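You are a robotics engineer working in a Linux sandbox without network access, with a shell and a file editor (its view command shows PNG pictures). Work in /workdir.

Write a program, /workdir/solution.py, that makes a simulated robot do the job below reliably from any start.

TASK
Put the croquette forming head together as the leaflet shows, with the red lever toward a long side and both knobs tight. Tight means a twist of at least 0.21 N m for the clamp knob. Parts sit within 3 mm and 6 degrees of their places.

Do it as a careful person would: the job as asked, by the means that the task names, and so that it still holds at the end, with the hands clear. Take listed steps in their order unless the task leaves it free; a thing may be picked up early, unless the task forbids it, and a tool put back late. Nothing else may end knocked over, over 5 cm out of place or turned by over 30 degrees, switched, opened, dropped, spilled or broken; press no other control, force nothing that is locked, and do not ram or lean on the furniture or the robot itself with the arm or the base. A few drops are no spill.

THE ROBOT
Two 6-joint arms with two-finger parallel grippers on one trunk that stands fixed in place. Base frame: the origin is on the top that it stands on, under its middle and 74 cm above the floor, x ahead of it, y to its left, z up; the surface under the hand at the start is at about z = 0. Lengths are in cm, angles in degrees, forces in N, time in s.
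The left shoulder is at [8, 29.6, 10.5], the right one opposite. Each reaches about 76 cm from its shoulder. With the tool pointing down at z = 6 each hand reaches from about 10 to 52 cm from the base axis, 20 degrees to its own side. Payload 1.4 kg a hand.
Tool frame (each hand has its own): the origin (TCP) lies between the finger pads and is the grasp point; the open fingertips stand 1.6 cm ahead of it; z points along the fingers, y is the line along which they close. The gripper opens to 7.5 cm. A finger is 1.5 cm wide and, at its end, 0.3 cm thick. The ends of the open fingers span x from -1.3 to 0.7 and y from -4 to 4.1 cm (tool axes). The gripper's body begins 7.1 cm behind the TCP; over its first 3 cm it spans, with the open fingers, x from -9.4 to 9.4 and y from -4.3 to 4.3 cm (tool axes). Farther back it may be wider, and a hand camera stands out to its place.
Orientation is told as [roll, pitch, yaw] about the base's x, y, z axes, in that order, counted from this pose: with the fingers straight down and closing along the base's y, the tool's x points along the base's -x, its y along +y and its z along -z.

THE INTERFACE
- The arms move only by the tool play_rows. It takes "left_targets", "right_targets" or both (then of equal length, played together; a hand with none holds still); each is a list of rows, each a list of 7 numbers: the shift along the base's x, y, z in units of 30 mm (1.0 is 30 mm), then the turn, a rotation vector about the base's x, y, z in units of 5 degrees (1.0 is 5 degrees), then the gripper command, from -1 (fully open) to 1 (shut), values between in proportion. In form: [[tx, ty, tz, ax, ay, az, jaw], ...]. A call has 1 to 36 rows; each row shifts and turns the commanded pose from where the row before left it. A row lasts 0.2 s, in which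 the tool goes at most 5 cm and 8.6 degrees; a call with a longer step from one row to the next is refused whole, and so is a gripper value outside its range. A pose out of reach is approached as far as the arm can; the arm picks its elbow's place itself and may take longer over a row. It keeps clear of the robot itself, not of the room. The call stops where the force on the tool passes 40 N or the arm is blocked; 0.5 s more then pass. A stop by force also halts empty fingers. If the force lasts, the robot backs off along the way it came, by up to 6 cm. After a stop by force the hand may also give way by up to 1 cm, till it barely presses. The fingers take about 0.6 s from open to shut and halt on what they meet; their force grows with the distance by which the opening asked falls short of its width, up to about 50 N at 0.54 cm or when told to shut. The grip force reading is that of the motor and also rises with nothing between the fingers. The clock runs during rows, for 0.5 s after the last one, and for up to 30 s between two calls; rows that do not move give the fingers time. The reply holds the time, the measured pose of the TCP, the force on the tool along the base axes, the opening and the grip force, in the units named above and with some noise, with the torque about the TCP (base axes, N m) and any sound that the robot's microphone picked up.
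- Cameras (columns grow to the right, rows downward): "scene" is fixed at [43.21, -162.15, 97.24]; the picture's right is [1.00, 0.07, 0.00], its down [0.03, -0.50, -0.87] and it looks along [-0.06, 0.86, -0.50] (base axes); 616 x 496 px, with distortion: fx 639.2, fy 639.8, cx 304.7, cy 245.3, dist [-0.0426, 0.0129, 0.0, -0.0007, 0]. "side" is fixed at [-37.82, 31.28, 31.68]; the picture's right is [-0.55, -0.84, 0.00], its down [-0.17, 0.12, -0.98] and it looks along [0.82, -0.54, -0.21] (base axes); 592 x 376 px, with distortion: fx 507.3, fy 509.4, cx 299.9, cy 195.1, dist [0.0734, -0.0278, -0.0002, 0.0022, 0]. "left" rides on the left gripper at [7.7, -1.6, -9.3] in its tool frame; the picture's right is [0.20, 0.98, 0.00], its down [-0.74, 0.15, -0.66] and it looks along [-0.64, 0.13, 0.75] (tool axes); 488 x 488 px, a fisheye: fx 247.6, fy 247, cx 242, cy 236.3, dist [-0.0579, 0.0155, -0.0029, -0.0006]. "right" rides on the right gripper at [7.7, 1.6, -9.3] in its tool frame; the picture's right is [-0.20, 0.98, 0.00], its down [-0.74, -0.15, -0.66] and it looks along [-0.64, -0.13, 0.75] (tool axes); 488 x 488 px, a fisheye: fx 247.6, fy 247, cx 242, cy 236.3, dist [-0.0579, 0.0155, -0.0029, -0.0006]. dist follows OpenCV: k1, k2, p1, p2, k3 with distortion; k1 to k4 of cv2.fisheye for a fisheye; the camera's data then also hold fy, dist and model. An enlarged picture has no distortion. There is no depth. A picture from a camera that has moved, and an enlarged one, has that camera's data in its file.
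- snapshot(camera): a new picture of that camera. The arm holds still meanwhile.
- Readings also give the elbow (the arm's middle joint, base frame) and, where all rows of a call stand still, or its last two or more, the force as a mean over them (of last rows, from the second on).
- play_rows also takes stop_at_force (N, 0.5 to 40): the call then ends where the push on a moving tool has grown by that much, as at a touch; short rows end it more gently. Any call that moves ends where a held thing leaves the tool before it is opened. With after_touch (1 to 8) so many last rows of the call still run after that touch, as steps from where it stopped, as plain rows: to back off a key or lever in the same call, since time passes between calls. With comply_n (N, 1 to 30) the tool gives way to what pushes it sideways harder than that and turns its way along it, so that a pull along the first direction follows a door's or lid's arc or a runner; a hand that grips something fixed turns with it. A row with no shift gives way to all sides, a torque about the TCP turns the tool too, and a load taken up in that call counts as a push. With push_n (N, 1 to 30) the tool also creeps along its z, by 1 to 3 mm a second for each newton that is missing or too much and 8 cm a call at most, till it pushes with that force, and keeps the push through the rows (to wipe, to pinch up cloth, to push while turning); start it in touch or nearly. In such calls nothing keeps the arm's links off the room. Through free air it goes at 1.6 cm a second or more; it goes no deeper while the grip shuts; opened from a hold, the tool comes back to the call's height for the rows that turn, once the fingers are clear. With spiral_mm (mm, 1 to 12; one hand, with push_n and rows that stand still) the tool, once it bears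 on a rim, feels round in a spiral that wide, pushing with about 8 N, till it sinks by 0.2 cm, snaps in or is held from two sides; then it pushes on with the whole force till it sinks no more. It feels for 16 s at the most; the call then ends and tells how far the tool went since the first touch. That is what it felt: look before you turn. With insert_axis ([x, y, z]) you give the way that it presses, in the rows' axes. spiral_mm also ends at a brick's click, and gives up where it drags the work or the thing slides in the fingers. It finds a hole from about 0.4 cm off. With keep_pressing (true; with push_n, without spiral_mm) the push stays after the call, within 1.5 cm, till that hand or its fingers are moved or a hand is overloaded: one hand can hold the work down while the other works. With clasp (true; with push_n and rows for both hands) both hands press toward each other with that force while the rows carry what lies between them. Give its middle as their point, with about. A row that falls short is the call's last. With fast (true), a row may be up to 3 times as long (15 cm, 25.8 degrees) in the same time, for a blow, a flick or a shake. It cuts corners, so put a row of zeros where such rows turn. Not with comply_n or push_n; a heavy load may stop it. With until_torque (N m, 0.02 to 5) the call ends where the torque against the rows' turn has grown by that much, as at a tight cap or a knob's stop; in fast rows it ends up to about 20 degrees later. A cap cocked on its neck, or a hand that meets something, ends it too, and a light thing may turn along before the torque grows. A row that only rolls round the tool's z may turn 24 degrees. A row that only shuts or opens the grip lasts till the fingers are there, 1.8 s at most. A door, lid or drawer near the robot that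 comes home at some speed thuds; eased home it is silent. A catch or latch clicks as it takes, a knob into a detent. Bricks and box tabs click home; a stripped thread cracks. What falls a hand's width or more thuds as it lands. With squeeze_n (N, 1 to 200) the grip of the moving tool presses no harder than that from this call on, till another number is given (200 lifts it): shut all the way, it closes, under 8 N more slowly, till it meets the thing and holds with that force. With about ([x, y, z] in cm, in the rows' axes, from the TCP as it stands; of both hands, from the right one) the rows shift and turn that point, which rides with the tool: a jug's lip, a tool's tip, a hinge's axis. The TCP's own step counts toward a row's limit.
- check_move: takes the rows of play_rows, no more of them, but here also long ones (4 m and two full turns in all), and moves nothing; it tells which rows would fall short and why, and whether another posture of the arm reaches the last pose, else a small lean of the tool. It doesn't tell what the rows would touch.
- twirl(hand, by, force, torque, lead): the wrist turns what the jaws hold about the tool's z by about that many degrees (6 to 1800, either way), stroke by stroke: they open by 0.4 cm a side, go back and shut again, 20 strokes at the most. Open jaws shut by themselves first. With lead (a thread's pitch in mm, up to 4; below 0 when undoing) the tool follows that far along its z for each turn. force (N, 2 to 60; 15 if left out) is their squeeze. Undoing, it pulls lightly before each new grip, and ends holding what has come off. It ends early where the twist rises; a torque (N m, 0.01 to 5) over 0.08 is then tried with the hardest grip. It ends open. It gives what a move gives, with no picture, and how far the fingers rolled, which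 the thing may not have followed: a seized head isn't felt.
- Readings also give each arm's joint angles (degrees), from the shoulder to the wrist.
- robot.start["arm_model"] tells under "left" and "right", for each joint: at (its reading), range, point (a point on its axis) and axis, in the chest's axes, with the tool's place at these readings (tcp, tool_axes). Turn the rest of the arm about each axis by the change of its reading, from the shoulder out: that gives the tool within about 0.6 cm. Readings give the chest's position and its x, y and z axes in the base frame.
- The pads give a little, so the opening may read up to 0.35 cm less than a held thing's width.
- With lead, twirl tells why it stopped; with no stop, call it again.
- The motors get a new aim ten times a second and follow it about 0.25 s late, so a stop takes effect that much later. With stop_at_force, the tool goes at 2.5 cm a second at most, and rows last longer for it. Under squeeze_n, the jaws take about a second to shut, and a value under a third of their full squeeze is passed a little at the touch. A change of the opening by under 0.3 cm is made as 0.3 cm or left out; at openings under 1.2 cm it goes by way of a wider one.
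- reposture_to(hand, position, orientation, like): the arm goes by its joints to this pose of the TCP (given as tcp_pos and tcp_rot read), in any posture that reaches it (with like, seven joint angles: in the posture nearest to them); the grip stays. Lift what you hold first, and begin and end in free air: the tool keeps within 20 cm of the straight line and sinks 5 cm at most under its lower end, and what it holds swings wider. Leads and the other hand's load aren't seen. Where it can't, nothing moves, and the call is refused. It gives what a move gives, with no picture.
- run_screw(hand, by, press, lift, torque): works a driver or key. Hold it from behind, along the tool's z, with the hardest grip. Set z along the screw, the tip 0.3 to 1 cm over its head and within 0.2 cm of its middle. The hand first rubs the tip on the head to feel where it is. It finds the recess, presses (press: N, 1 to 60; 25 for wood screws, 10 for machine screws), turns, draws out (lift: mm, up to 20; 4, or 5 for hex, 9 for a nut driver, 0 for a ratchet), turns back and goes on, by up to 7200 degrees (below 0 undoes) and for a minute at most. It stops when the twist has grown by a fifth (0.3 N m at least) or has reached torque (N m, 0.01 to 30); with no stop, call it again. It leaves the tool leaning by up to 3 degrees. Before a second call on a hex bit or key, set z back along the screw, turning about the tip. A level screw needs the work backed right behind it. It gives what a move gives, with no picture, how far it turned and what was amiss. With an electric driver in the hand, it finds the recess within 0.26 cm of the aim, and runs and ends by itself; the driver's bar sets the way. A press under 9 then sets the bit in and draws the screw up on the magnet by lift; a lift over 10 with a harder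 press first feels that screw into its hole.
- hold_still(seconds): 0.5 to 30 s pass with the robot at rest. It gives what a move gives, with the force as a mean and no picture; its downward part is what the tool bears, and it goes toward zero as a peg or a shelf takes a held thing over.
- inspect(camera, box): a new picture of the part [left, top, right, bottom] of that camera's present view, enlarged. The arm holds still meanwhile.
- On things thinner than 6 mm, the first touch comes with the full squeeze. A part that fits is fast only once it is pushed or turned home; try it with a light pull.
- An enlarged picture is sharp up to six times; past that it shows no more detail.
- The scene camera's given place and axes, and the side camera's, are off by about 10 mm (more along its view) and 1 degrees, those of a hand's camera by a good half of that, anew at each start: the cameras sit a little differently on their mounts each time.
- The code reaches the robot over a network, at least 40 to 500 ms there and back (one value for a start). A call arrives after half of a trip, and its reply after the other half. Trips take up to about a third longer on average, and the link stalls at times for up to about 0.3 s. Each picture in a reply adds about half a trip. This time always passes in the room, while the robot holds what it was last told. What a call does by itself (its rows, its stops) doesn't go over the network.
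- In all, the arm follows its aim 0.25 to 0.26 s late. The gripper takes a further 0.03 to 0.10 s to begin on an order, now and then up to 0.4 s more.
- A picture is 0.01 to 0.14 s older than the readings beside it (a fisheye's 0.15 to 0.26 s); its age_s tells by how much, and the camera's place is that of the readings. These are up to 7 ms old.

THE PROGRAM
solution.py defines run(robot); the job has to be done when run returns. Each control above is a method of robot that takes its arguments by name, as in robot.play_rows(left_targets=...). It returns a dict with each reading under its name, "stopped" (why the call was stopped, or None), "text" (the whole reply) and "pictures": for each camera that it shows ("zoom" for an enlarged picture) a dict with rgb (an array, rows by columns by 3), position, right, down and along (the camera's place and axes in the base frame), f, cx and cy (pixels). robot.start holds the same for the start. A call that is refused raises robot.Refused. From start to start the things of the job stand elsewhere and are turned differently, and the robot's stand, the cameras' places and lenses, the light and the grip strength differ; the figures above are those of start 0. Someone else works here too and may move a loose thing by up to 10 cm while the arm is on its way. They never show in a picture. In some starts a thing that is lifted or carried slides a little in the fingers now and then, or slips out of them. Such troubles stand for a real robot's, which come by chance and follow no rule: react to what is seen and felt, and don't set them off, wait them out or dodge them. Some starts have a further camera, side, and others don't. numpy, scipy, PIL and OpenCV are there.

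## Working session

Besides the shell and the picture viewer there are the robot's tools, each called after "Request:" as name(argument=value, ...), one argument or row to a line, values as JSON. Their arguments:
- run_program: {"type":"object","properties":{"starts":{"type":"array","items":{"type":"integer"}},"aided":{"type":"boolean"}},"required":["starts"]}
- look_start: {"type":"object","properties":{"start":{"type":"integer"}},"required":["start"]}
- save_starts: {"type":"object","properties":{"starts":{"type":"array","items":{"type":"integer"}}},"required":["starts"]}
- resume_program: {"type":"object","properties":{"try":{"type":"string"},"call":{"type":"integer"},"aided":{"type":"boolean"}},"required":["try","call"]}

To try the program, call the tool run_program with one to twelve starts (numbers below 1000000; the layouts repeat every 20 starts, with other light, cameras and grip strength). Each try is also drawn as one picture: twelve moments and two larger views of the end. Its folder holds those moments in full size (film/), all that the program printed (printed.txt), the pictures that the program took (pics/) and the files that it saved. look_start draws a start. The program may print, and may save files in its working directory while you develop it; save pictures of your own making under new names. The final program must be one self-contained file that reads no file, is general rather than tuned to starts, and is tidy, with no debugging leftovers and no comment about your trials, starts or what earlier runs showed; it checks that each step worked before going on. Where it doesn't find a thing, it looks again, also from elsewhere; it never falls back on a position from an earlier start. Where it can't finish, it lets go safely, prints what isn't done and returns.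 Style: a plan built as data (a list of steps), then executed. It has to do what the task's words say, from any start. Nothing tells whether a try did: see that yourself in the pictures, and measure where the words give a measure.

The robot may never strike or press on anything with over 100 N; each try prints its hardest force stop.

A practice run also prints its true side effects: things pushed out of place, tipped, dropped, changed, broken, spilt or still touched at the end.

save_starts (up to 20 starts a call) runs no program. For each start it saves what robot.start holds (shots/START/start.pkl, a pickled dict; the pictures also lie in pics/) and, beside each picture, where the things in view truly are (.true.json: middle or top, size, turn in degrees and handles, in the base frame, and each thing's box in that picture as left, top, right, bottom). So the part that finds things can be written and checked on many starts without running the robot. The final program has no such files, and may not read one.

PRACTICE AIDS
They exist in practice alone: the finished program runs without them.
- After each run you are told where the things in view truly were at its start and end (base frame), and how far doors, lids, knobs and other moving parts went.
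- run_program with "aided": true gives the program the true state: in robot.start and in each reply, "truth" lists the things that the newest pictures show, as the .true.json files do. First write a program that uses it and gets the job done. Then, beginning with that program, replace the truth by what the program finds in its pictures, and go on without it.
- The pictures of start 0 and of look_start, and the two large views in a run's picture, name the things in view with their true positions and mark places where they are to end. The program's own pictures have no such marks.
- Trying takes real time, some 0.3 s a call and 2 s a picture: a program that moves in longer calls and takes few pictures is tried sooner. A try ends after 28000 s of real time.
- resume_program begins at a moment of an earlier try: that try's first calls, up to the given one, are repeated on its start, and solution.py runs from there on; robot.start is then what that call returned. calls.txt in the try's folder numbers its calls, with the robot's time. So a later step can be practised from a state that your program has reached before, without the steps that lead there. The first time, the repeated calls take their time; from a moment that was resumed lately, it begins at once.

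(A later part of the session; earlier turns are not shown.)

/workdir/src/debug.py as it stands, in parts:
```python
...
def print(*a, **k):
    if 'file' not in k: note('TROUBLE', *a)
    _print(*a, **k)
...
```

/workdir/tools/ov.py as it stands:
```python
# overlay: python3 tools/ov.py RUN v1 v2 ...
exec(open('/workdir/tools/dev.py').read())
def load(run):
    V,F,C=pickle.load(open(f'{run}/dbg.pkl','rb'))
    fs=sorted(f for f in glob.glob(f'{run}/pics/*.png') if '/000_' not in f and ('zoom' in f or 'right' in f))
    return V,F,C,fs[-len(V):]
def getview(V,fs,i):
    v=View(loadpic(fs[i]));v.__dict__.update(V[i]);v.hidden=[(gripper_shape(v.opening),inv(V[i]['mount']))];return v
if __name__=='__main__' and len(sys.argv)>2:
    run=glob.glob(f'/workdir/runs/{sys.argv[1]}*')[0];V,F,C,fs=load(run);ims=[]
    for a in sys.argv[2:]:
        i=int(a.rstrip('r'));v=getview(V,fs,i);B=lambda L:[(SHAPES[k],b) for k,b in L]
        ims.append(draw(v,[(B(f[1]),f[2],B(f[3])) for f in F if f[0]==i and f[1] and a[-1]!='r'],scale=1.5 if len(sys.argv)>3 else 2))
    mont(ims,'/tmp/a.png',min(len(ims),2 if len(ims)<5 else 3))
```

```bash
cd /workdir/runs; for s in 55; do echo == $s; cat 025_start$s/printed.txt | tail -30; grep -v "fit v" 025_start$s/log.txt | awk '$1>=380' | cut -c1-220 | head -230; done
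```

```text
== 55
jaw 5 on its pin: something has been moved
bridge on the studs: the bridge does not sit right
bridge on the studs: the bridge does not sit right
second knob on its stud: the base plate is not where it was
The forming head is put together.
calls 823 time 3102 cpu 104 MB 471
 380  933   picked w 5.54 hold vs plan [ 0.06 -0.02  0.02  0.01 -0.14  0.09]
 383  945    settle [-0.19 -0.01 -0.35 -0.15  0.63 -0.01] [1.9 0.8 0.1] q [ 6. 25. 82. 68. 94. 44.] cmd-q [-0.1  0.2 -1.1  0.3 -0.4 -0.1]
 384  946   MISS 0.211 [ 0.19  0.08 -0.41  0.52 -0.15  0.09]
 385  956    settle [-0.07 -0.01 -0.38 -0.01  0.49 -0.09] [ 1.3  0.  -1.9] q [ 6. 25. 81. 68. 94. 44.] cmd-q [-0.  -0.  -1.3  0.5 -0.3 -0.1]
 386  957   MISS 0.101 [ 0.02  0.09 -0.41  0.44 -0.4  -0.08]
 387  964    settle [-0.06 -0.06 -0.03  0.04  0.25  0.05] [-0.7  0.4 -1.8] q [ 6. 25. 81. 68. 94. 44.] cmd-q [ 0.1  0.  -1.1  0.2 -0.3  0. ]
 388  966   MISS 0.074 [ 0.07  0.02 -0.02  0.06 -0.22  0.1 ]
 388  966   level [ 0.07  0.02  2.86  0.06 -0.22  0.1 ] [-0.7  0.4 -1.8]
 389  968   level [ 0.1  -0.03  1.86 -0.15 -0.03  0.13] [-0.1  0.2 -1.4]
 389  968   insert
 389  968   level [ 0.1  -0.03  1.86 -0.15 -0.03  0.13] [-0.1  0.2 -1.4]
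 390  973   level [ 0.06 -0.02  0.81 -0.45  0.26  0.07] [1.5 0.4 5.1]
 391  984   level [ 0.12 -0.06  0.8  -1.06  0.43  0.24] [-1.2 -1.1  2.2]
 392  990   level [ 0.11 -0.07  0.79 -1.06  0.43  0.24] [0.7 1.5 4. ]
 393 1002   level [ 0.11 -0.07  0.79 -0.97  0.63  0.24] [-1.9  0.6  2.5]
 394 1009   level [ 0.12 -0.07  0.78 -1.07  0.73  0.25] [ 1.2 -0.1  5.4]
 395 1021   level [ 0.1  -0.06  0.8  -1.07  0.63  0.15] [-2.1 -0.5  2.7]
 396 1027   level [ 0.11 -0.08  0.77 -1.07  0.63  0.15] [ 0.8 -1.1  7.3]
 397 1039   level [ 0.1  -0.09  0.46 -0.76  0.44  0.21] [-3.  -0.8 -0.4]
 399 1044   check
 400 1045 TROUBLE bridge on the studs: the bridge does not sit right
 400 1045 STEP 9 bridge on the studs AGAIN
 405 1053 REPLATE [ 0.13 -0.16  0.    0.    0.    0.35]
 405 1053 SEARCH [ 42.87 -24.51   8.73]
 411 1062 SEARCHED []
 411 1062   pick bridge cost 0.6 az/r [ 8.35 37.55] q [ 4. 26. 84. 64. 91. 42.] lean 7
 415 1069    settle [ 0.03  0.04  0.44  0.25 -0.78 -0.04] [0.3 0.6 0.2] q [ 5. 25. 80. 68. 91. 42.] cmd-q [ 0.   0.8 -1.2  0.4 -0.1 -0. ]
 418 1072    lower [ 0.03  0.06  0.   -0.09 -0.44  0.01] [-0.6 -0.3  0.6]
 422 1084   picked w 5.54 hold vs plan [-0.07 -0.01  0.05  0.44  0.85 -0.57]
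 425 1094    settle [-0.09  0.03 -0.32 -0.24  0.41 -0.16] [ 1.1  0.3 -0.4] q [ 6. 25. 82. 68. 93. 43.] cmd-q [-0.1  0.3 -1.5  0.6 -0.4 -0.3]
 426 1096   MISS 0.140 [ 0.14  0.01 -0.33  0.48 -0.18 -0.08]
 427 1099    settle [-0.08 -0.02  0.    0.01  0.13 -0.04] [ 1.2 -0.7 -2. ] q [ 5. 24. 81. 68. 93. 43.] cmd-q [-0.   0.4 -1.5  0.4 -0.3 -0.2]
 428 1100   MISS 0.094 [ 0.02  0.08 -0.02  0.2  -0.14 -0.07]
 429 1104    settle [-0.11  0.   -0.22 -0.12  0.16  0.13] [ 1.1  0.  -0.6] q [ 5. 24. 82. 67. 93. 43.] cmd-q [-0.1  0.5 -2.   0.8 -0.4 -0.1]
 430 1105   MISS 0.142 [ 0.12  0.06 -0.19  0.1  -0.02  0.12]
 431 1110    settle [ 0.07  0.01  0.08  0.1  -0.04  0.14] [ 1.9  0.  -0.2] q [ 5. 24. 81. 68. 93. 43.] cmd-q [-0.1  0.3 -1.4  0.5 -0.3  0. ]
 432 1111   MISS 0.099 [-0.07 -0.05  0.09 -0.04  0.    0.13]
 432 1111   level [-0.07 -0.05  2.97 -0.04  0.    0.13] [ 1.9  0.  -0.2]
 433 1117   level [0.01 0.13 1.87 0.16 0.   0.41] [ 1.  -0.7 -0.3]
 433 1117   insert
 433 1117   level [0.01 0.13 1.87 0.16 0.   0.41] [ 1.  -0.7 -0.3]
 434 1126   level [ 0.03  0.09  1.72 -1.09  0.93  0.46] [ 2.3 -0.2  9. ]
 435 1136   level [ 0.04  0.09  1.77 -0.67  0.55  0.5 ] [ 0.2 -0.4  3.9]
 436 1142   level [ 0.04  0.09  1.72 -1.08  0.83  0.45] [ 0.9 -0.3  9.1]
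 437 1152   level [-0.03  0.17  1.75 -0.87  0.64  0.33] [-0.3 -0.2  3.8]
 438 1158   level [ 0.03  0.12  1.7  -1.09  0.93  0.46] [ 0.6 -1.1  8.3]
 439 1169   level [ 0.05  0.13  1.74 -1.06  0.42  0.54] [-2.  -0.9  2.8]
 440 1180   level [ 0.04  0.11  1.7  -1.06  0.42  0.54] [ 1.6 -0.3 10. ]
 441 1191   level [ 0.05  0.12  1.75 -0.76  0.34  0.51] [ 0.5 -0.4  4.3]
 443 1195   check
 444 1198 TROUBLE bridge on the studs: the bridge does not sit right
 444 1198 STEP 9 bridge on the studs AGAIN
 449 1206 REPLATE [ 0.12 -0.21  0.    0.    0.    0.39]
 449 1206 SEARCH [ 42.87 -24.52   9.89]
 455 1215 SEARCHED []
 455 1215   pick bridge cost 0.6 az/r [ 8.1 37.4] q [ 4. 13. 99. 50. 91. 44.] lean 7
 459 1222    settle [ 0.1  -0.07  0.45  0.2  -0.89 -0.08] [1.1 0.9 0.7] q [ 4. 13. 95. 54. 91. 44.] cmd-q [ 0.1  1.  -1.3  0.5 -0.1  0. ]
 461 1225    settle [ 0.03  0.05  0.26 -0.06 -0.18 -0.09] [-0.5  0.   1.6] q [ 4. 13. 96. 54. 91. 45.] cmd-q [-0.1  0.9 -0.9  0.1 -0.3 -0.2]
 464 1228    lower [ 0.06  0.03  0.   -0.07 -0.15 -0.2 ] [-0.1  0.2  0.2]
 468 1239   picked w 5.54 hold vs plan [-0.02 -0.02  0.2  -0.18 -0.18  0.01]
 471 1249    settle [-0.08 -0.07 -0.43 -0.15  0.69  0.14] [ 1.1  0.6 -0.7] q [ 6. 25. 82. 67. 94. 44.] cmd-q [ 0.   0.3 -1.6  0.5 -0.3  0.1]
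 472 1251   MISS 0.163 [ 0.07  0.11 -0.42  0.51 -0.37  0.27]
 473 1258    settle [-0.11 -0.08 -0.25 -0.13  0.47 -0.02] [ 0.   0.8 -1.6] q [ 6. 25. 82. 68. 94. 44.] cmd-q [ 0.1  0.3 -1.7  0.5 -0.4  0.1]
 474 1259   MISS 0.146 [ 0.11  0.1  -0.25  0.43 -0.38  0.01]
 475 1263    settle [-0.1   0.03 -0.07  0.04  0.09 -0.13] [ 1.7 -0.2 -0.9] q [ 6. 24. 82. 67. 94. 44.] cmd-q [ 0.   0.6 -2.   0.6 -0.3 -0.1]
 476 1264   MISS 0.103 [ 0.09  0.03 -0.1   0.16  0.05 -0.16]
 477 1269    settle [ 0.02 -0.04 -0.14  0.14  0.11  0.06] [ 1.5 -0.6 -0.9] q [ 6. 24. 82. 67. 94. 44.] cmd-q [ 0.2  0.4 -1.9  0.7 -0.2  0.1]
 478 1271   MISS 0.159 [-0.12  0.09 -0.13  0.   -0.22 -0.06]
 479 1275    settle [ 0.05  0.04  0.17 -0.17 -0.23  0.16] [ 0.3  0.8 -1.3] q [ 6. 24. 81. 68. 94. 44.] cmd-q [-0.   0.5 -1.6  0.5 -0.4  0.1]
 480 1276   MISS 0.137 [ 0.02 -0.1   0.18 -0.15  0.16  0.25]
 481 1280    settle [-0.03 -0.02  0.01 -0.11  0.11 -0.09] [ 0.7 -0.3 -1.9] q [ 6. 24. 81. 68. 95. 44.] cmd-q [ 0.   0.4 -1.6  0.4 -0.5 -0. ]
 482 1281   MISS 0.051 [ 0.01  0.05  0.01  0.25  0.08 -0.03]
 482 1281   level [ 0.01  0.05  2.89  0.25  0.08 -0.03] [ 0.7 -0.3 -1.9]
 483 1284   level [-0.    0.03  1.71  0.04  0.27 -0.  ] [ 2.2 -0.2 -0.8]
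 483 1284   insert
 483 1284   level [-0.    0.03  1.71  0.04  0.27 -0.  ] [ 2.2 -0.2 -0.8]
 484 1291   level [ 0.02 -0.01  0.42 -0.17  0.46  0.03] [ 1.6 -0.5  1.7]
 485 1300   level [ 0.08 -0.04  0.06 -0.55  0.14  0.06] [-0.6 -0.2 -0.9]
 487 1303   check
 488 1304 STEP 10 first knob on its stud 
 488 1307   pick knob cost 0.4 az/r [-21.52  41.41] q [-22.  30.  90.  45.  90.   1.] lean 14
 493 1315    settle [ 0.13  0.04  0.71  0.44 -0.78 -0.02] [0.9 0.2 0.7] q [-22.  29.  84.  51.  89.   1.] cmd-q [ 0.3  1.1 -1.1  0.3 -0.1  0.2]
 495 1317    settle [-0.12  0.11  0.05  0.21 -0.16 -0.22] [-4.2  1.  -0.4] q [-21.  29.  85.  51.  90.   1.] cmd-q [ 0.3  1.3 -1.9  0.8 -0.2 -0.1]
 498 1320    lower [ 0.12  0.02 -0.02  0.03 -0.42 -0.05] [ 0.6  0.4 -0.3]
 502 1325   picked w 2.84 hold vs plan [-0.08  0.03  0.07 -0.09  0.26  0.13]
 505 1333    settle [-0.03 -0.03 -0.11  0.18  0.21  0.05] [ 0.9 -0.1 -0.3] q [ 0. 32. 69. 63. 89. -1.] cmd-q [ 0.1  1.3 -2.3  0.9 -0.1 -0.1]
 506 1335   MISS 0.094 [-0.02  0.07 -0.11  0.08  0.28  0.  ]
 507 1338    settle [-0.11 -0.01 -0.31  0.06  0.5   0.23] [ 1.3 -0.4  0.1] q [ 0. 32. 70. 63. 88. -2.] cmd-q [ 0.1  1.2 -2.7  1.  -0.1  0.1]
 508 1339   MISS 0.198 [-0.15  0.04 -0.3   0.11  0.44  0.  ]
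 509 1343    settle [ 0.06 -0.03  0.34 -0.06 -0.35 -0.  ] [ 1.1 -0.9  0.9] q [ 0. 32. 69. 63. 88. -2.] cmd-q [ 0.1  1.5 -2.1  0.7 -0.2  0. ]
 510 1344   MISS 0.118 [ 0.07 -0.06  0.36 -0.07 -0.07  0.  ]
 511 1347    settle [-0.01 -0.   -0.12 -0.04  0.11 -0.  ] [0.6 0.4 0.3] q [ 0. 32. 70. 62. 88. -2.] cmd-q [ 0.1  1.3 -2.4  0.9 -0.2  0. ]
 512 1349   MISS 0.037 [-0.03 -0.01 -0.13  0.01  0.1   0.  ]
 512 1349   level [-0.03 -0.01  0.97  0.01  0.1   0.  ] [0.6 0.4 0.3]
 513 1352   level [-0.1  -0.01  0.12 -0.13  0.27  0.05] [2.8 0.1 2.2]
 513 1352   insert
 513 1352   level [-0.1  -0.01  0.12 -0.13  0.27  0.05] [2.8 0.1 2.2]
 514 1357   level [-0.09  0.    0.09 -0.21  0.09  0.05] [ 1.8 -0.2  3. ]
 516 1360   check
 517 1361 STEP 11 first knob screwed tight 
 520 1368    settle [-0.03 -0.02  0.11  0.28  0.03 -0.05] [-0.3 -0.3  0.6] q [  3.  38.  62.  79.  82. -90.] cmd-q [ 0.2  2.  -3.3  1.5  0.1  0. ]
 521 1369   KNOB height 0.79 plate [ 43.07 -24.49] 139.5
 523 1399   RUN 0.05 w 2.88
 526 1409    settle [ 0.1   0.02  0.03 -0.02 -0.09  0.05] [1.9 1.1 0.3] q [  3.  37.  62.  79.  82. -90.] cmd-q [ 0.1  1.8 -3.   1.5 -0.   0. ]
 527 1410   KNOB height 0.74 plate [ 43.05 -24.53] 139.6
 529 1442   RUN 0.07 w 2.87
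 532 1450    settle [ 0.03  0.   -0.05 -0.02  0.01 -0.04] [1.4 0.1 1.1] q [  3.  37.  63.  78.  82. -90.] cmd-q [ 0.1  1.7 -3.1  1.6 -0.  -0. ]
 533 1452   KNOB height 0.66 plate [ 43.07 -24.53] 139.6
 535 1485   RUN 0.04 w 2.86
 538 1493    settle [-0.01  0.02 -0.06 -0.03  0.11 -0.03] [2.1 0.8 0.4] q [  3.  37.  63.  78.  82. -90.] cmd-q [ 0.1  1.7 -3.1  1.5 -0.1 -0.1]
 539 1494   KNOB height 0.60 plate [ 43.05 -24.5 ] 139.5
 541 1530   RUN 0.05 w 2.86
 544 1537    settle [ 0.   -0.1  -0.02 -0.02  0.01  0.06] [1.1 0.7 0.3] q [  3.  37.  63.  78.  82. -90.] cmd-q [ 0.2  1.7 -3.1  1.5 -0.1  0.1]
 545 1539   KNOB height 0.53 plate [ 43.07 -24.53] 139.5
 547 1579   RUN 0.05 w 2.86
 550 1587    settle [-0.08  0.05  0.04  0.08  0.02  0.06] [ 1.7 -0.1  0.5] q [  3.  37.  64.  78.  82. -90.] cmd-q [ 0.1  1.9 -3.3  1.5  0.   0.1]
 551 1588   KNOB height 0.46 plate [ 43.06 -24.55] 139.5
 553 1621   RUN 0.10 w 2.86
 556 1633    settle [ 0.03 -0.01  0.03 -0.12  0.01  0.16] [ 0.8 -0.3  0.6] q [  3.  37.  63.  78.  82. -90.] cmd-q [ 0.1  1.7 -3.   1.4 -0.1  0.2]
 557 1634   KNOB height 0.41 plate [ 43.02 -24.54] 139.6
 559 1671   RUN 0.06 w 2.86
 562 1680    settle [-0.06 -0.04 -0.   -0.02  0.01 -0.04] [-0.8  0.  -0.3] q [  3.  37.  64.  77.  82. -90.] cmd-q [ 0.2  1.9 -3.3  1.5 -0.1  0.2]
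 563 1681   KNOB height 0.35 plate [ 43.05 -24.57] 139.5
 565 1714   RUN 0.07 w 2.86
 568 1722    settle [ 0.05  0.04  0.05 -0.02 -0.19 -0.17] [ 1.1  1.  -0.4] q [  3.  37.  64.  77.  82. -90.] cmd-q [ 0.1  1.9 -3.2  1.6 -0.1 -0.1]
 569 1723   KNOB height 0.29 plate [ 43.05 -24.49] 139.5
 571 1773   RUN 0.11 w 2.86
 574 1780    settle [-0.08 -0.09 -0.25  0.07  0.21 -0.01] [1.7 0.4 0.1] q [  3.  37.  65.  77.  82. -90.] cmd-q [ 0.3  1.9 -3.8  1.9 -0.   0.1]
 575 1781   KNOB height 0.23 plate [ 43.07 -24.54] 139.6
 577 1820   RUN 0.06 w 2.86
 580 1834    settle [ 0.04  0.01 -0.09  0.08  0.02  0.16] [1.2 0.5 0.2] q [  3.  37.  64.  77.  82. -90.] cmd-q [ 0.2  1.8 -3.6  1.9  0.   0.3]
 581 1835   KNOB height 0.16 plate [ 43.08 -24.53] 139.5
 583 1874   RUN 0.00 w 2.86
 586 1883    settle [-0.11  0.   -0.05  0.08  0.02  0.06] [1.2 0.6 0. ] q [  3.  36.  65.  77.  82. -90.] cmd-q [ 0.2  2.1 -4.2  2.1  0.1  0.3]
 587 1884   KNOB height 0.10 plate [ 43.03 -24.53] 139.6
 589 1927   RUN 0.07 w 2.86
 592 1937    settle [ 0.08  0.05  0.27 -0.11 -0.2   0.04] [-0.5  0.1  1.9] q [  3.  37.  64.  77.  82. -90.] cmd-q [ 0.1  2.  -3.3  1.6 -0.1  0.2]
 593 1938   KNOB height 0.05 plate [ 43.09 -24.5 ] 139.6
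 594 1941    settle [-0.09 -0.08 -0.25  0.07  0.22  0.09] [ 0.4  0.  -0.1] q [  3.  37.  65.  76.  82. -90.] cmd-q [ 0.3  2.  -4.2  2.1  0.   0.4]
 595 1942   KNOB height 0.06 plate [ 43.05 -24.57] 139.5
 597 1955 TEXT ['stopped in row 3 (right hand): the torque grew by the amount asked; the commanded pose is now the measured one']
 597 1955 STOPPED stopped in row 3 (right hand): the torque grew by the amount asked; the commanded pose is  [49.77, -29.45, 7.84] w 2.86
 597 1955   RUN inf w 2.86
 600 1962    settle [-0.01  0.02 -0.   -0.18  0.24  0.46] [ 0.9 -0.5  0.1] q [  2.  40.  60.  73.  86. -31.] cmd-q [-0.1 -0.3  0.4 -0.4 -0.1  0.4]
 601 1963   KNOB height 0.04 plate [ 43.18 -24.51] 139.1
 611 2006   TIGHTEN True idle 0.06 [0.16 0.13 0.21 0.27 0.38 0.36 0.37 0.44 0.48]
 614 2012   KNOB height 0.15 plate [ 43.16 -24.54] 138.9
 614 2012 STEP 12 second knob on its stud 
 614 2014   pick knob cost 1.9 az/r [18.01 46.42] q [ 18.  42.  69.  55.  84. -24.] lean 14
 618 2022    settle [-0.11  0.11  0.07 -0.03 -0.01  0.37] [3.5 1.1 2.2] q [ 18.  42.  63.  61.  83. -24.] cmd-q [-0.3  0.   0.1 -0.3 -0.1  0.4]
 621 2025    lower [ 0.12  0.06  0.1   0.08 -0.25  0.12] [-0.6  0.4  0.5]
 625 2037   picked w 2.87 hold vs plan [-0.2  -0.18  0.04 -0.34  0.09  0.2 ]
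 627 2053 TROUBLE second knob on its stud: the base plate is not where it was
 627 2053 STEP 12 second knob on its stud AGAIN
 629 2061   SETDOWN knob [16.48 -4.04]
 632 2080    settle [ 0.01 -0.05  0.07  0.09  0.1  -0.03] [0.2 0.2 0.2] q [ 68.   1. 123.  40.  89.   1.] cmd-q [-0.1 -0.1  0.3 -0.4  0.2  0.3]
 637 2088    touched [16.48 -4.17  3.2 ] [16.45 -4.17  2.88] [-0.3 -0.5  2.2]
 644 2099 REPLATE [ 2.57  6.27  0.    0.    0.   39.74]
 644 2099 SEARCH [ 38.29 -17.78   9.93]
 650 2110 SEARCHED []
 650 2110   pick knob cost 0.0 az/r [68. 28.] q [ 68.  15. 111.  52.  89.  -0.] lean 0
 654 2118    settle [ 0.03  0.06  0.15  0.15  0.1  -0.04] [-0.1  0.3  0.6] q [ 67.  14. 107.  59.  88.  -1.] cmd-q [-0.  -0.1  0.7 -0.6  0.3  0.4]
 657 2121    lower [0.07 0.02 0.1  0.2  0.07 0.03] [-0.2 -0.1  1.1]
 661 2127   picked w 2.87 hold vs plan [-0.03 -0.02 -0.05 -0.65  0.11  0.16]
 664 2139    settle [-0.01 -0.07 -0.14  0.11  0.15  0.1 ] [ 0.6 -0.9  0.1] q [  5.   1. 110.  67.  88.  -2.] cmd-q [ 0.1 -0.1  0.1 -0.3  0.3  0.6]
 665 2140   MISS 0.154 [ 0.08 -0.09 -0.14  0.21  0.19  0.  ]
 666 2145    settle [-0.03 -0.03  0.09 -0.02 -0.01 -0.  ] [ 0.6 -0.5 -0.1] q [  5.   1. 109.  68.  88.  -1.] cmd-q [ 0.   0.   0.3 -0.6  0.3  0.5]
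 667 2146   MISS 0.076 [-0.01 -0.06  0.09  0.07  0.01  0.  ]
 667 2146   level [-0.01 -0.06  1.19  0.07  0.01  0.  ] [ 0.6 -0.5 -0.1]
 668 2152   level [0.05 0.02 0.06 0.21 0.01 0.  ] [0.6 0.9 2.9]
 668 2152   insert
 668 2152   level [0.05 0.02 0.06 0.21 0.01 0.  ] [0.6 0.9 2.9]
 669 2158   level [ 0.03  0.05  0.05  0.28 -0.07  0.  ] [2.1 0.7 6. ]
 671 2163   check
 672 2165 STEP 13 second knob screwed tight 
 675 2173    settle [ 0.05 -0.03  0.01  0.02 -0.17 -0.02] [ 0.1 -0.2  1.2] q [ 16.  -7. 120.  66.  89. -82.] cmd-q [-0.1  0.   0.3 -0.5 -0.2  0.3]
 676 2174   KNOB height 0.87 plate [ 37.04 -27.66] 179.2
 678 2230   RUN 0.02 w 2.9
 681 2241    settle [-0.03  0.02  0.06  0.09  0.04  0.08] [-1.1 -0.6  0.1] q [ 16.  -7. 119.  66.  89. -82.] cmd-q [-0.2  0.1  0.4 -0.7 -0.1  0.4]
 682 2243   KNOB height 0.80 plate [ 37.02 -27.6 ] 179.4
 684 2293   RUN 0.03 w 2.9
 687 2303    settle [ 0.    0.03  0.03  0.02 -0.18 -0.12] [ 0.1 -1.2  0.2] q [ 16.  -7. 120.  66.  89. -82.] cmd-q [-0.2  0.2  0.3 -0.5 -0.1  0.2]
 688 2304   KNOB height 0.76 plate [ 36.98 -27.58] 179.5
 690 2352   RUN 0.03 w 2.9
 693 2363    settle [ 0.    0.02  0.07 -0.1  -0.1  -0.22] [0.  0.3 1.4] q [ 17.  -7. 120.  66.  89. -82.] cmd-q [-0.3  0.2  0.4 -0.6 -0.2 -0.1]
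 694 2364   KNOB height 0.69 plate [ 36.98 -27.56] 179.5
 696 2423   RUN 0.07 w 2.9
 699 2438    settle [-0.02 -0.    0.04  0.22 -0.15 -0.03] [ 0.8 -1.1  1.5] q [ 16.  -7. 120.  66.  89. -82.] cmd-q [-0.2  0.4  0.3 -0.6 -0.   0.1]
 700 2439   KNOB height 0.62 plate [ 37.   -27.58] 179.6
 702 2499   RUN 0.10 w 2.91
 705 2510    settle [-0.01 -0.02  0.04 -0.04  0.22 -0.12] [ 0.7 -0.8  0.9] q [ 16.  -7. 120.  66.  89. -82.] cmd-q [-0.1  0.1  0.6 -0.9 -0.1  0.1]
 706 2511   KNOB height 0.56 plate [ 37.01 -27.61] 179.5
 708 2550   RUN 0.10 w 2.91
 711 2559    settle [ 0.06 -0.02  0.06 -0.16 -0.31 -0.12] [1.1 0.4 0.9] q [ 16.  -7. 120.  65.  89. -82.] cmd-q [-0.2  0.3  0.5 -0.6 -0.3 -0.1]
 712 2560   KNOB height 0.49 plate [ 37.02 -27.58] 179.3
 714 2606   RUN 0.02 w 2.91
 717 2615    settle [-0.02 -0.01  0.04 -0.11  0.    0.08] [ 0.1  0.7 -0.1] q [ 17.  -7. 120.  65.  89. -82.] cmd-q [-0.3  0.3  0.5 -0.8 -0.3 -0. ]
 718 2616   KNOB height 0.42 plate [ 37.01 -27.48] 179.6
 720 2663   RUN 0.08 w 2.91
 723 2673    settle [-0.01 -0.   -0.05 -0.04  0.21 -0.22] [0.3 0.5 0.5] q [ 17.  -7. 120.  65.  89. -82.] cmd-q [-0.2  0.1  0.6 -0.8 -0.3 -0.2]
 724 2674   KNOB height 0.37 plate [ 37.   -27.61] 179.5
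 726 2713   RUN 0.05 w 2.91
 729 2724    settle [-0.07 -0.08  0.   -0.02  0.12 -0.22] [ 0.3  0.7 -0.4] q [ 16.  -7. 121.  65.  89. -82.] cmd-q [-0.1  0.2  0.5 -0.9 -0.3 -0.2]
 730 2725   KNOB height 0.33 plate [ 37.02 -27.63] 179.3
 732 2777   RUN 0.09 w 2.92
 735 2787    settle [ 0.01 -0.04  0.05  0.   -0.08 -0.32] [0.6 0.8 0.4] q [ 16.  -7. 121.  65.  89. -82.] cmd-q [-0.   0.2  0.6 -0.9 -0.3 -0.4]
 736 2788   KNOB height 0.25 plate [ 37.   -27.64] 179.3
 738 2834   RUN 0.11 w 2.91
 741 2841    settle [-0.02  0.02  0.17  0.01 -0.19 -0.42] [0.1 0.4 0.7] q [ 17.  -7. 121.  65.  89. -82.] cmd-q [-0.1  0.4  0.8 -1.1 -0.3 -0.8]
 742 2843   KNOB height 0.19 plate [ 37.02 -27.61] 179.5
 744 2893   RUN -0.05 w 2.89
 747 2902    settle [-0.02  0.    0.06 -0.08 -0.19 -0.02] [ 0.2 -0.4  0.9] q [ 16.  -7. 121.  65.  89. -82.] cmd-q [-0.2  0.6  0.6 -1.  -0.4 -0.7]
 748 2903   KNOB height 0.14 plate [ 37.01 -27.6 ] 179.4
 750 2927 TEXT ['stopped in row 6 (right hand): the torque grew by the amount asked; the commanded pose is now the measured one']
 750 2927 STOPPED stopped in row 6 (right hand): the torque grew by the amount asked; the commanded pose is  [29.82, -27.35, 8.05] w 2.86
 750 2927   RUN inf w 2.86
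 753 2934    settle [-0.   -0.05  0.17  0.03 -0.11  0.49] [ 0.2 -0.3  0.9] q [ 11.   1. 114.  64.  89. -29.] cmd-q [ 0.   0.2  0.2 -0.3  0.   0.5]
 754 2935   KNOB height 0.21 plate [ 37.08 -27.63] 179.3
 764 2987   TIGHTEN True idle 0.06 [0.12 0.22 0.24 0.24 0.34 0.32 0.42 0.44 0.52]
 767 2992   KNOB height 0.21 plate [ 37.06 -27.77] 179.1
 767 2992 STEP 14 nozzle in the bridge 
 767 2992   pick nozzle cost 0.4 az/r [21.69 49.94] q [ 22.  52.  49.  63.  87. -11.] lean 14
 772 3000    settle [ 0.08  0.    0.27  0.06 -0.27  0.01] [0.7 0.5 1.3] q [ 22.  50.  46.  69.  86. -11.] cmd-q [ 0.   0.1  0.6 -0.4 -0.1  0.3]
 775 3002    lower [-0.04  0.01 -0.09  0.01  0.04  0.04] [ 1.1  0.6 -0.1]
 779 3007   picked w 3.89 hold vs plan [ 0.01 -0.    0.27  0.2  -0.57  0.19]
 782 3018    settle [-0.09 -0.   -0.37 -0.07  0.18  0.25] [ 0.4  0.4 -0.5] q [  4.   5. 106.  54.  89.   1.] cmd-q [-0.1  0.1 -0.4  0.3 -0.1  0.5]
 783 3020   MISS 0.193 [ 0.01 -0.14 -0.35 -0.24  0.18  0.  ]
 784 3026    settle [-0.03  0.03  0.02 -0.01 -0.02 -0.08] [0.3 0.1 0.2] q [  4.   5. 106.  54.  89.   1.] cmd-q [-0.1  0.2 -0.1  0.  -0.1  0.3]
 785 3028   MISS 0.110 [-0.04 -0.07  0.01 -0.05 -0.06  0.  ]
 786 3032    settle [-0.06 -0.04 -0.06  0.12 -0.01  0.05] [-0.2 -0.6 -0.2] q [  4.   5. 106.  54.  89.   1.] cmd-q [ 0.   0.3 -0.4  0.2  0.   0.5]
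```

```bash
cd /workdir; cat > /tmp/q.py <<'E'
import pickle,numpy as np
np.set_printoptions(precision=2,suppress=True,linewidth=200)
V,F,C=pickle.load(open('runs/025_start55/dbg.pkl','rb'))
for i in range(608,630):
    n,k,r=C[i]
    print(i+1,n,k,r.get('t'),r.get('right_tcp_pos'),r.get('right_tcp_rot'),r.get('right_force'),r.get('right_grip_width'),r.get('sound'), [x for x in r if x not in ('t',) and not x.startswith(('left','right','chest','cmd','truth','stopped'))])
for j,v in enumerate(V):
    if 608<=v['n']<=645: print(j,v['n'])
E
python3 /tmp/q.py; ls runs/025_start55; sed -n 608,632p runs/025_start55/calls.txt | cut -c1-200
```

```text
609 play_rows {} 1265.6 [49.42, -29.68, 8.17] [0.0, -8.3, 15.9] [2.0, -0.8, 1.6] 2.81 None []
610 play_rows {} 1266.6 [49.42, -29.66, 8.17] [0.0, -8.3, 13.1] [-0.6, -0.6, -0.6] 2.81 None []
611 play_rows {} 1267.6 [49.42, -29.68, 8.21] [-0.1, -8.4, 10.2] [7.2, -1.5, 2.5] 2.82 None []
612 play_rows {'squeeze_n': 200} 1268.6 [49.4, -29.47, 8.12] [0.3, -8.4, 7.7] [2.2, 0.3, 1.2] 4.62 None []
613 play_rows {} 1270.6 [49.43, -29.45, 10.95] [0.6, -8.6, 6.8] [-7.7, 0.1, -3.4] 4.62 None []
614 inspect {'camera': 'right', 'box': [144, 45, 340, 241]} None None None None None None ['1.70 times; it has an f, cx and cy of its own']
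615 play_rows {} 1276.8 [50.03, -16.09, 7.89] [-0.1, -15.1, 42.6] [3.3, 0.5, 1.1] 4.62 None []
616 snapshot {'camera': 'right'} None None None None None None ['taken']
617 inspect {'camera': 'right', 'box': [170, 104, 290, 224]} None None None None None None ['3.40 times; it has an f, cx and cy of its own']
618 play_rows {} 1281.6 [50.41, -15.44, 5.2] [0.3, -15.5, 43.1] [3.5, 1.1, 2.2] 4.62 None []
619 inspect {'camera': 'right', 'box': [163, 123, 283, 243]} None None None None None None ['3.57 times; it has an f, cx and cy of its own']
620 play_rows {} 1283.4 [50.56, -15.55, 3.79] [0.4, -15.9, 42.8] [-6.1, -2.5, -1.1] 4.62 None []
621 play_rows {} 1285.2 [50.61, -15.49, 3.01] [0.5, -15.8, 42.7] [-0.6, 0.4, 0.5] 4.62 None []
622 play_rows {} 1286.2 [50.67, -15.49, 2.89] [0.4, -15.9, 42.7] [-1.3, 0.4, -0.6] 2.87 None []
623 play_rows {} 1288.4 [50.27, -15.68, 6.1] [1.1, -14.6, 42.5] [4.0, 0.5, -0.2] 2.87 None []
624 play_rows {} 1290.0 [50.09, -15.87, 6.77] [1.5, -14.1, 42.5] [-5.9, -0.3, -11.1] 2.87 None []
625 inspect {'camera': 'right', 'box': [175, 157, 275, 257]} None None None None None None ['4.56 times; it has an f, cx and cy of its own']
626 play_rows {} 1294.0 [38.79, -17.51, 9.88] [3.4, -17.1, 16.8] [4.1, 4.3, -8.9] 2.87 None []
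627 inspect {'camera': 'right', 'box': [109, 68, 291, 251]} None None None None None None ['1.86 times; it has an f, cx and cy of its own']
628 play_rows {'squeeze_n': 200} 1295.0 [38.78, -17.51, 9.88] [3.4, -17.1, 16.8] [4.0, 5.2, -9.3] 2.87 None []
629 play_rows {} 1296.5 [38.75, -17.66, 10.16] [3.4, -16.8, 16.5] [1.2, 3.0, -10.0] 2.87 None []
630 play_rows {} 1302.7 [16.44, -4.22, 7.21] [0.8, -16.0, 67.1] [0.9, 0.0, -0.4] 2.87 None []
196 614
197 616
198 617
199 619
200 625
201 627
202 631
203 642
204 644
calls.txt
dbg.pkl
film
film.png
log.txt
pics
printed.txt
solution.py
state1.pkl
state10.pkl
state11.pkl
state12.pkl
state13.pkl
state14.pkl
state15.pkl
state2.pkl
state3.pkl
state4.pkl
state5.pkl
state6.pkl
state7.pkl
state8.pkl
state9.pkl
608 1264.6 s play_rows
609 1265.6 s play_rows
610 1266.6 s play_rows
611 1267.6 s play_rows
612 1268.6 s play_rows
613 1270.6 s play_rows
614 1270.6 s inspect
615 1276.8 s play_rows
616 1276.9 s snapshot
617 1277.1 s inspect
618 1281.6 s play_rows
619 1281.7 s inspect
620 1283.4 s play_rows
621 1285.2 s play_rows
622 1286.2 s play_rows
623 1288.4 s play_rows
624 1290.0 s play_rows
625 1290.1 s inspect
626 1294.0 s play_rows
627 1294.1 s inspect
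628 1295.0 s play_rows
629 1296.5 s play_rows
630 1302.7 s play_rows
631 1302.8 s inspect
632 1307.5 s play_rows
```

```bash
cd /workdir; python3 tools/ov.py 025_start55 197r 198 199 200 201r 202r; ls runs/025_start55/film
```

```text
00_0s.png
01_38s.png
02_128s.png
03_184s.png
04_266s.png
05_418s.png
06_585s.png
07_896s.png
08_1054s.png
09_1238s.png
10_1531s.png
11_1760s.png
```

View /tmp/a.png

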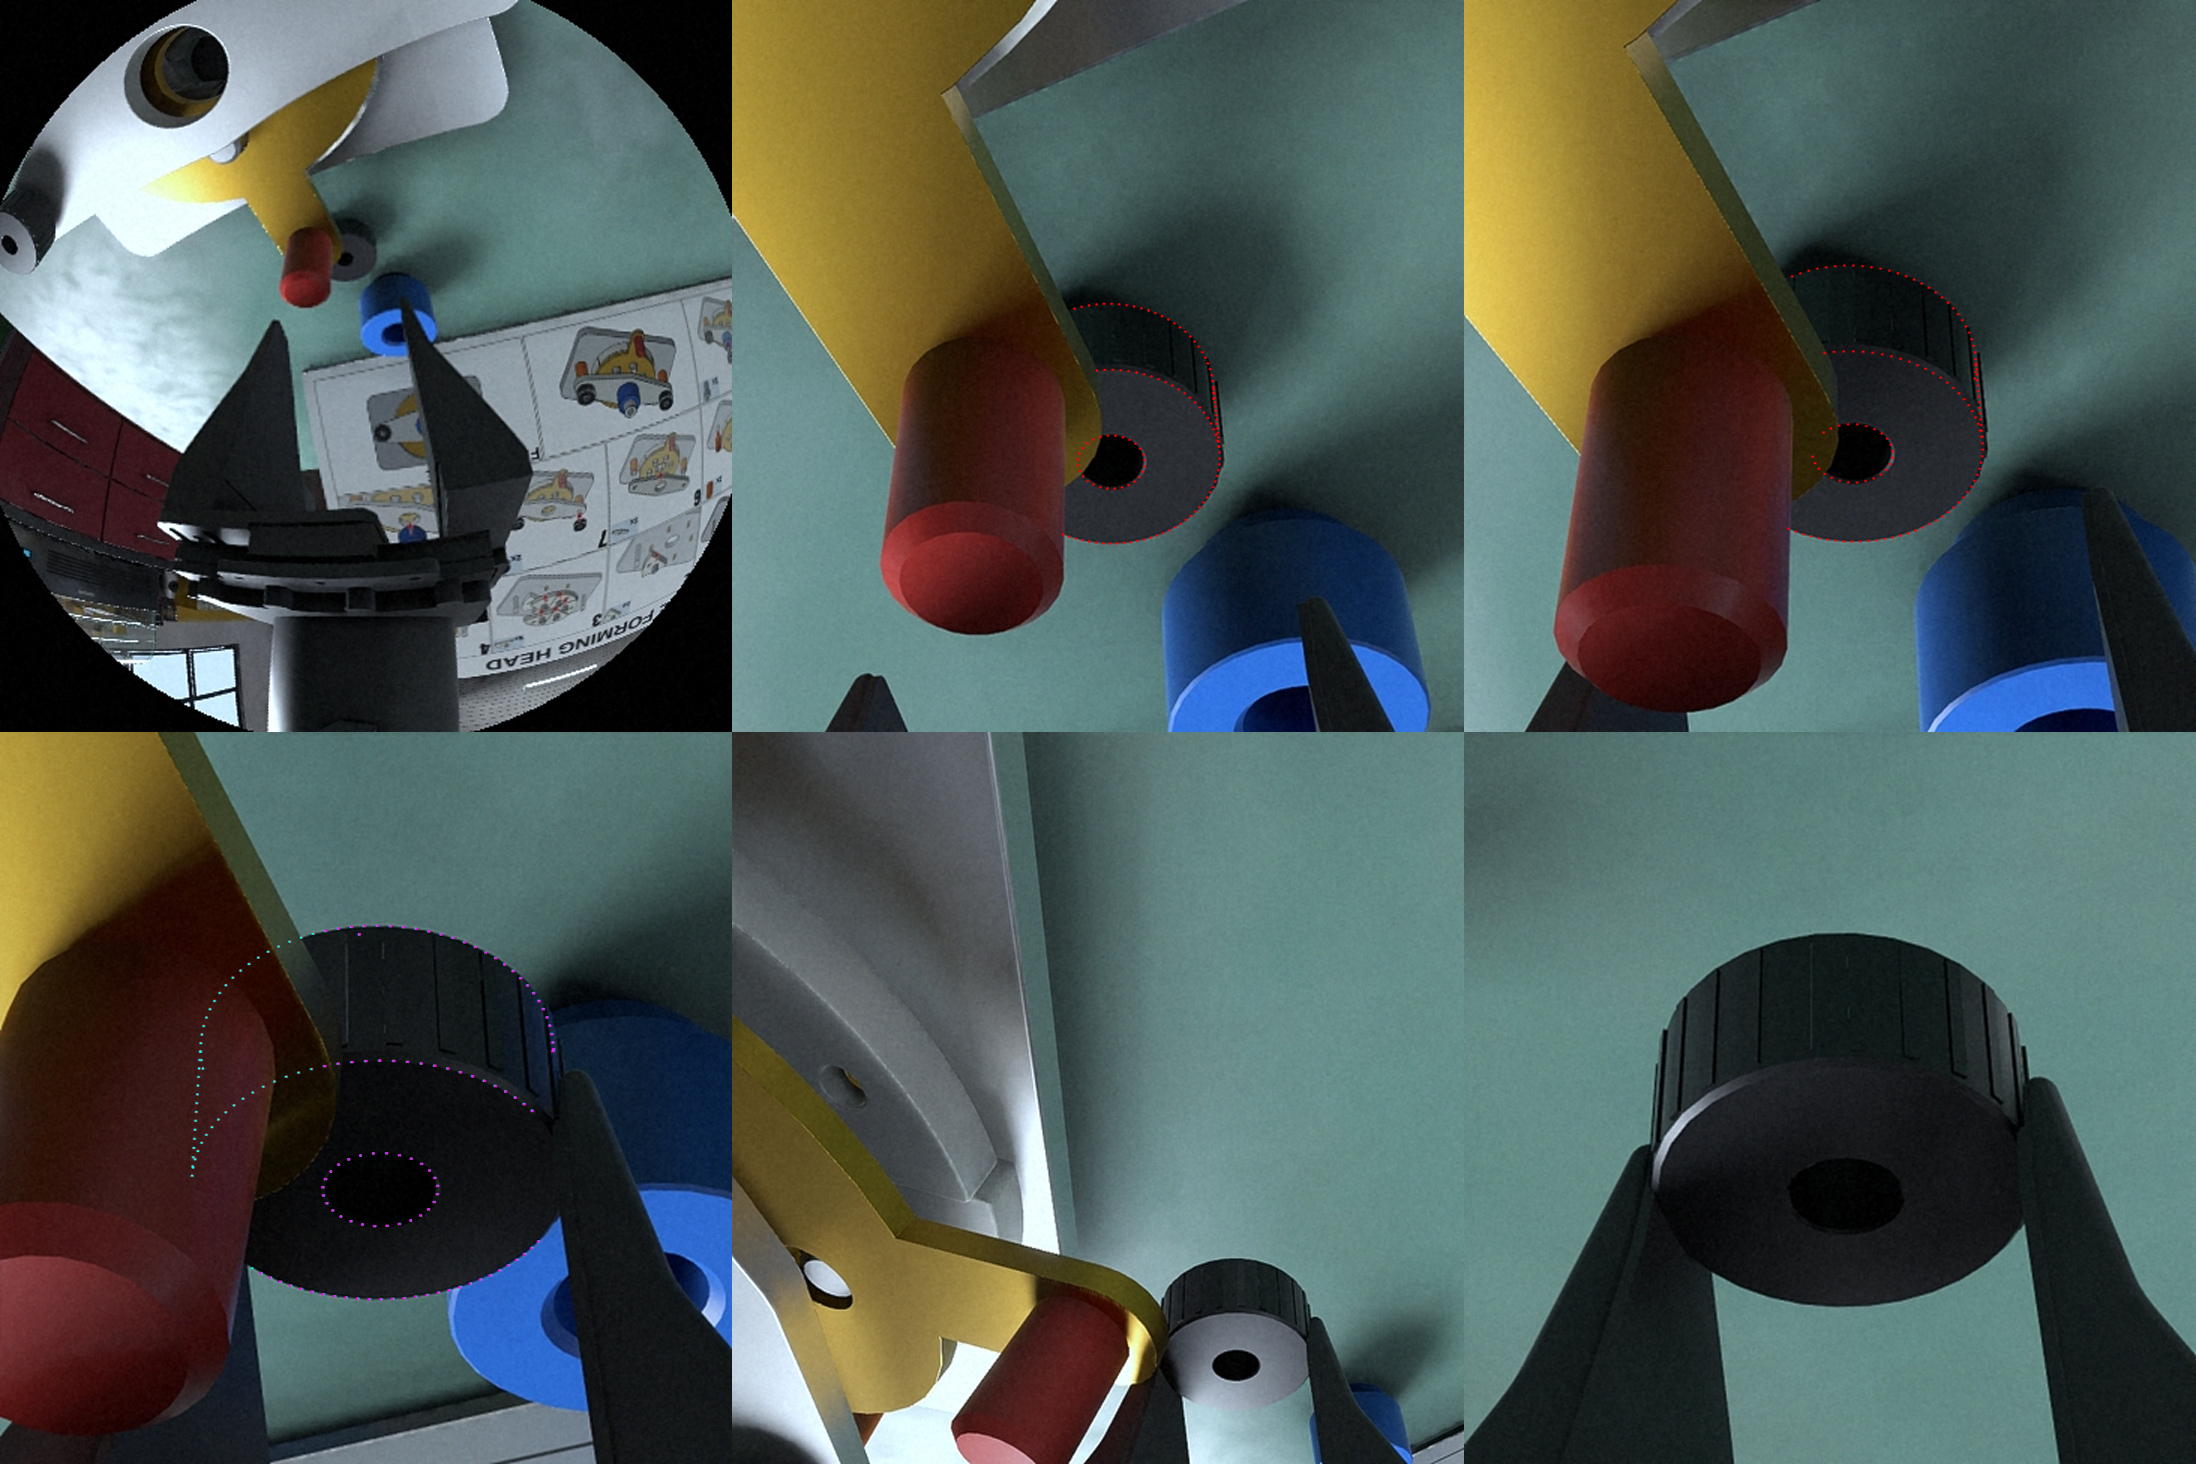

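```bash
cd /workdir/runs; for d in 02[1-5]*; do echo "== $d: $(grep -h TROUBLE $d/log.txt | cut -c1-90 | awk '{$2="";$3="";print}' | tr '\n' '|')"; grep -h "SLID" $d/log.txt | head -8; done 2>/dev/null | cut -c1-700
```

```text
== 021_start25: 89   jaw 2 on its pin: the base plate is not where it was|92   FAILED KeyError('stop')|92   calls 92 time 115|
== 022_start28: 96   jaw 3 on its pin: something has been moved|267   drive ring over the pegs: the arm stopped (stopped in row 5 (right hand)|587   second knob on its stud: the fingers missed the knob|611   second knob on its stud: the knob is not in the hand as it should be|805   The forming head is put together.|805   calls 805 time 3362 cpu 102 MB 470|
 611 2262   SLID? [  0.64  -0.3    0.09  -6.74 -14.51  -0.  ]
 615 2290   SLID? [ 0.04 -0.02  1.24 -1.69 -3.63 -0.  ]
== 022_start29: 676   The forming head is put together.|676   calls 676 time 3092 cpu 76 MB 452|
  61  257   SLID? [ 0.  0. -0.  0. -0. -0.]
== 022_start30: 261   first sleeve on its stud: something has been moved|630   The forming head is put together.|630   calls 630 time 3366 cpu 74 MB 452|
== 022_start37: 260   bridge on the studs: the hand cannot get at the bridge|281   bridge on the studs: the base plate is not where it was|612   The forming head is put together.|612   calls 612 time 3254 cpu 69 MB 466|
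== 022_start43: 110   jaw 3 on its pin: the jaw is not where it was|460   second knob on its stud: the knob is not where it was|474   second knob on its stud: the knob is not where it was|490   second knob on its stud: the knob is not where it was|715   The forming head is put together.|715   calls 715 time 3285 cpu 79 MB 458|
 203  609   SLID? [-0.21 -0.21 -0.02  6.05 14.94  5.67]
== 022_start44: 213   drive ring over the pegs: the arm stopped (stopped in row 4 (right hand)|634   The forming head is put together.|634   calls 634 time 3313 cpu 69 MB 452|
 212  699   SLID? [ 0.01  0.01 -0.68  2.84 -2.82  0.  ]
== 022_start45: 575   The forming head is put together.|575   calls 575 time 2755 cpu 63 MB 451|
== 022_start47: 164   jaw 5 on its pin: the jaw does not sit right|419   first knob screwed tight: the fingers missed the knob|537   second knob on its stud: the knob is not where it was|730   The forming head is put together.|730   calls 730 time 3221 cpu 86 MB 470|
 105  360   SLID? [-0.  0.  0.  0. -0.  0.]
== 023_start47: 166   FAILED KeyError('stop')|166   calls 166 time 335 cpu 45 MB 462|
== 024_start45: 3   [ 10. 46. 41. 78. 90. -26.] [-0.1 0.7 -1.5 0.8 0. 0.3] [53.3, -|4   [ 10. 46. 41. 80. 90. -26.] [-0.1 0.6 -1. 0.4 0. 0.1] [52.44,|5   [ 10. 46. 41. 82. 90. -26.] [-0.2 0.4 -0.9 0.3 -0.1 -0.1] [51.63,|6   [ 10. 46. 41. 84. 90. -26.] [-0.1 0.6 -0.8 0.1 -0.1 -0.1] [50.84,|7   [ 10. 46. 41. 85.5 90. -26. ] [-0.1 0.4 -0.2 -0.2 -0.1 -0.1] [5|8   [ 10. 46. 41. 87. 90. -26.] [ 0. 0.8 -1.5 0.8 0.1 0. ] [49.53,|10   [ 10. 30. 62. 78. 90. -26.] [ 0. 0.7 -0.4 0.2 0.1 0.1] [45.98,|11   [ 10. 30. 62. 80. 90. -26.] [-0.1 0.1 0.1 -0.5 0. 0.1] [45.25,|12   [ 10. 30. 62. 82. 90. -26.] [-0.1 0.2 -0.2 -0.2 -0.1 0.1] [44.39,|13   [ 10. 30. 62. 84. 90. -26.] [-0.1 0.3 -0.1 -0.1 0. 0.1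] [43.49,
== 024_start47: 3   [ 10. 46. 41. 78. 90. -26.] [-0.1 -0.3 0.8 -0.4 0. 0.3] [53.11,|4   [ 10. 46. 41. 80. 90. -26.] [-0.1 -0.1 -0.2 0.2 -0.1 0.1] [52.3, -|5   [ 10. 46. 41. 82. 90. -26.] [-0.1 0.1 -0.2 -0.9 0. 0.1] [51.93,|6   [ 10. 46. 41. 84. 90. -26.] [ 0. 0.2 -0.4 -2.5 0. 0.1] [51.84,|7   [ 10. 46. 41. 85.5 90. -26. ] [ 0. 0.2 -0.3 -3.9 0. 0.1] [5|8   [ 10. 46. 41. 87. 90. -26.] [-0.1 0.3 -0.1 -5.3 -0.1 0.1] [51.66,|10   [ 10. 30. 62. 78. 90. -26.] [-0.1 0.6 -0.9 0.2 -0.1 0.1] [46.16,|11   [ 10. 30. 62. 80. 90. -26.] [ 0. 0.3 -0.3 0. 0.1 0.1] [45.18,|12   [ 10. 30. 62. 82. 90. -26.] [-0.1 0.2 0.1 -0.4 0. 0. ] [44.33,|13   [ 10. 30. 62. 84. 90. -26.] [-0.1 0.2 0.2 -0.2 0. 0. ] [43.4, -|14
== 025_start46: 651   The forming head is put together.|651   calls 651 time 2692 cpu 92 MB 458|
 160  426   SLID? [ 0.16  0.05 -0.22  1.07 -3.85 -0.01]
== 025_start48: 580   second knob on its stud: the fingers missed the knob|603   second knob on its stud: the knob is not in the hand as it should be|788   The forming head is put together.|788   calls 788 time 3144 cpu 119 MB 470|
 603 2143   SLID? [ 0.37 -0.1  -0.14  3.07  6.7   3.11]
 607 2191   SLID? [ 0.37 -0.1  -0.14  3.07  6.7   3.11]
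== 025_start52: 652   The forming head is put together.|652   calls 652 time 2560 cpu 85 MB 451|
== 025_start53: 637   filling tube in the nozzle: no tube was found|679   The forming head is put together.|679   calls 679 time 2779 cpu 91 MB 468|
== 025_start54: 577   nozzle in the bridge: something has been moved|621   filling tube in the nozzle: the arm stopped (stopped in row 10 (right ha|642   filling tube in the nozzle: the fingers missed the tube|709   filling tube in the nozzle: no tube was found|775   filling tube in the nozzle: no tube was found|794   filling tube in the nozzle: the fingers missed the tube|861   filling tube in the nozzle: no tube was found|929   filling tube in the nozzle: no tube was found|930   Not done: filling tube in the nozzle|930   calls 930 time 3492 cpu 133 MB 466|
== 025_start55: 180   jaw 5 on its pin: something has been moved|400   bridge on the studs: the bridge does not sit right|444   bridge on the studs: the bridge does not sit right|627   second knob on its stud: the base plate is not where it was|823   The forming head is put together.|823   calls 823 time 3102 cpu 104 MB 471|
 227  544   SLID? [ 0. -0.  0.  0.  0.  0.]
== 025_start56: 169   jaw 6 on its pin: something has been moved|309   second sleeve on its stud: something has been moved|637   nozzle in the bridge: something has been moved|697   The forming head is put together.|697   calls 697 time 2850 cpu 96 MB 468|
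 136  383   SLID? [ 0.  0.  0.  0. -0. -0.]
== 025_start57: 625   The forming head is put together.|625   calls 625 time 2851 cpu 81 MB 451|
== 025_start58: 601   nozzle in the bridge: something has been moved|683   The forming head is put together.|683   calls 683 time 3028 cpu 89 MB 467|
 137  413   SLID? [ 0.   -0.   -0.12  0.   -0.    0.  ]
 649 2953   SLID? [ 0.  0. -0. -0. -0.  0.]
== 025_start59: 634   The forming head is put together.|634   calls 634 time 2814 cpu 89 MB 479|
 577 2689   SLID? [ 0.03  0.01 -0.45 -0.    0.   -0.  ]
== 025_start63: 604   filling tube in the nozzle: the arm stopped (stopped in row 4 (right han|643   The forming head is put together.|643   calls 643 time 2801 cpu 81 MB 467|
== 025_start67: 779   The forming head is put together.|779   calls 779 time 3169 cpu 105 MB 462|
 131  392   SLID? [ 0. -0.  0.  0. -0.  0.]
 142  420   SLID? [ 0. -0.  0.  0. -0.  0.]
 258  638   SLID? [-0.13  0.49 -1.83 -7.73 -2.05  0.  ]
 260  648   SLID? [ 0.02 -0.09 -0.69 -3.91 -0.84 -0.01]
```

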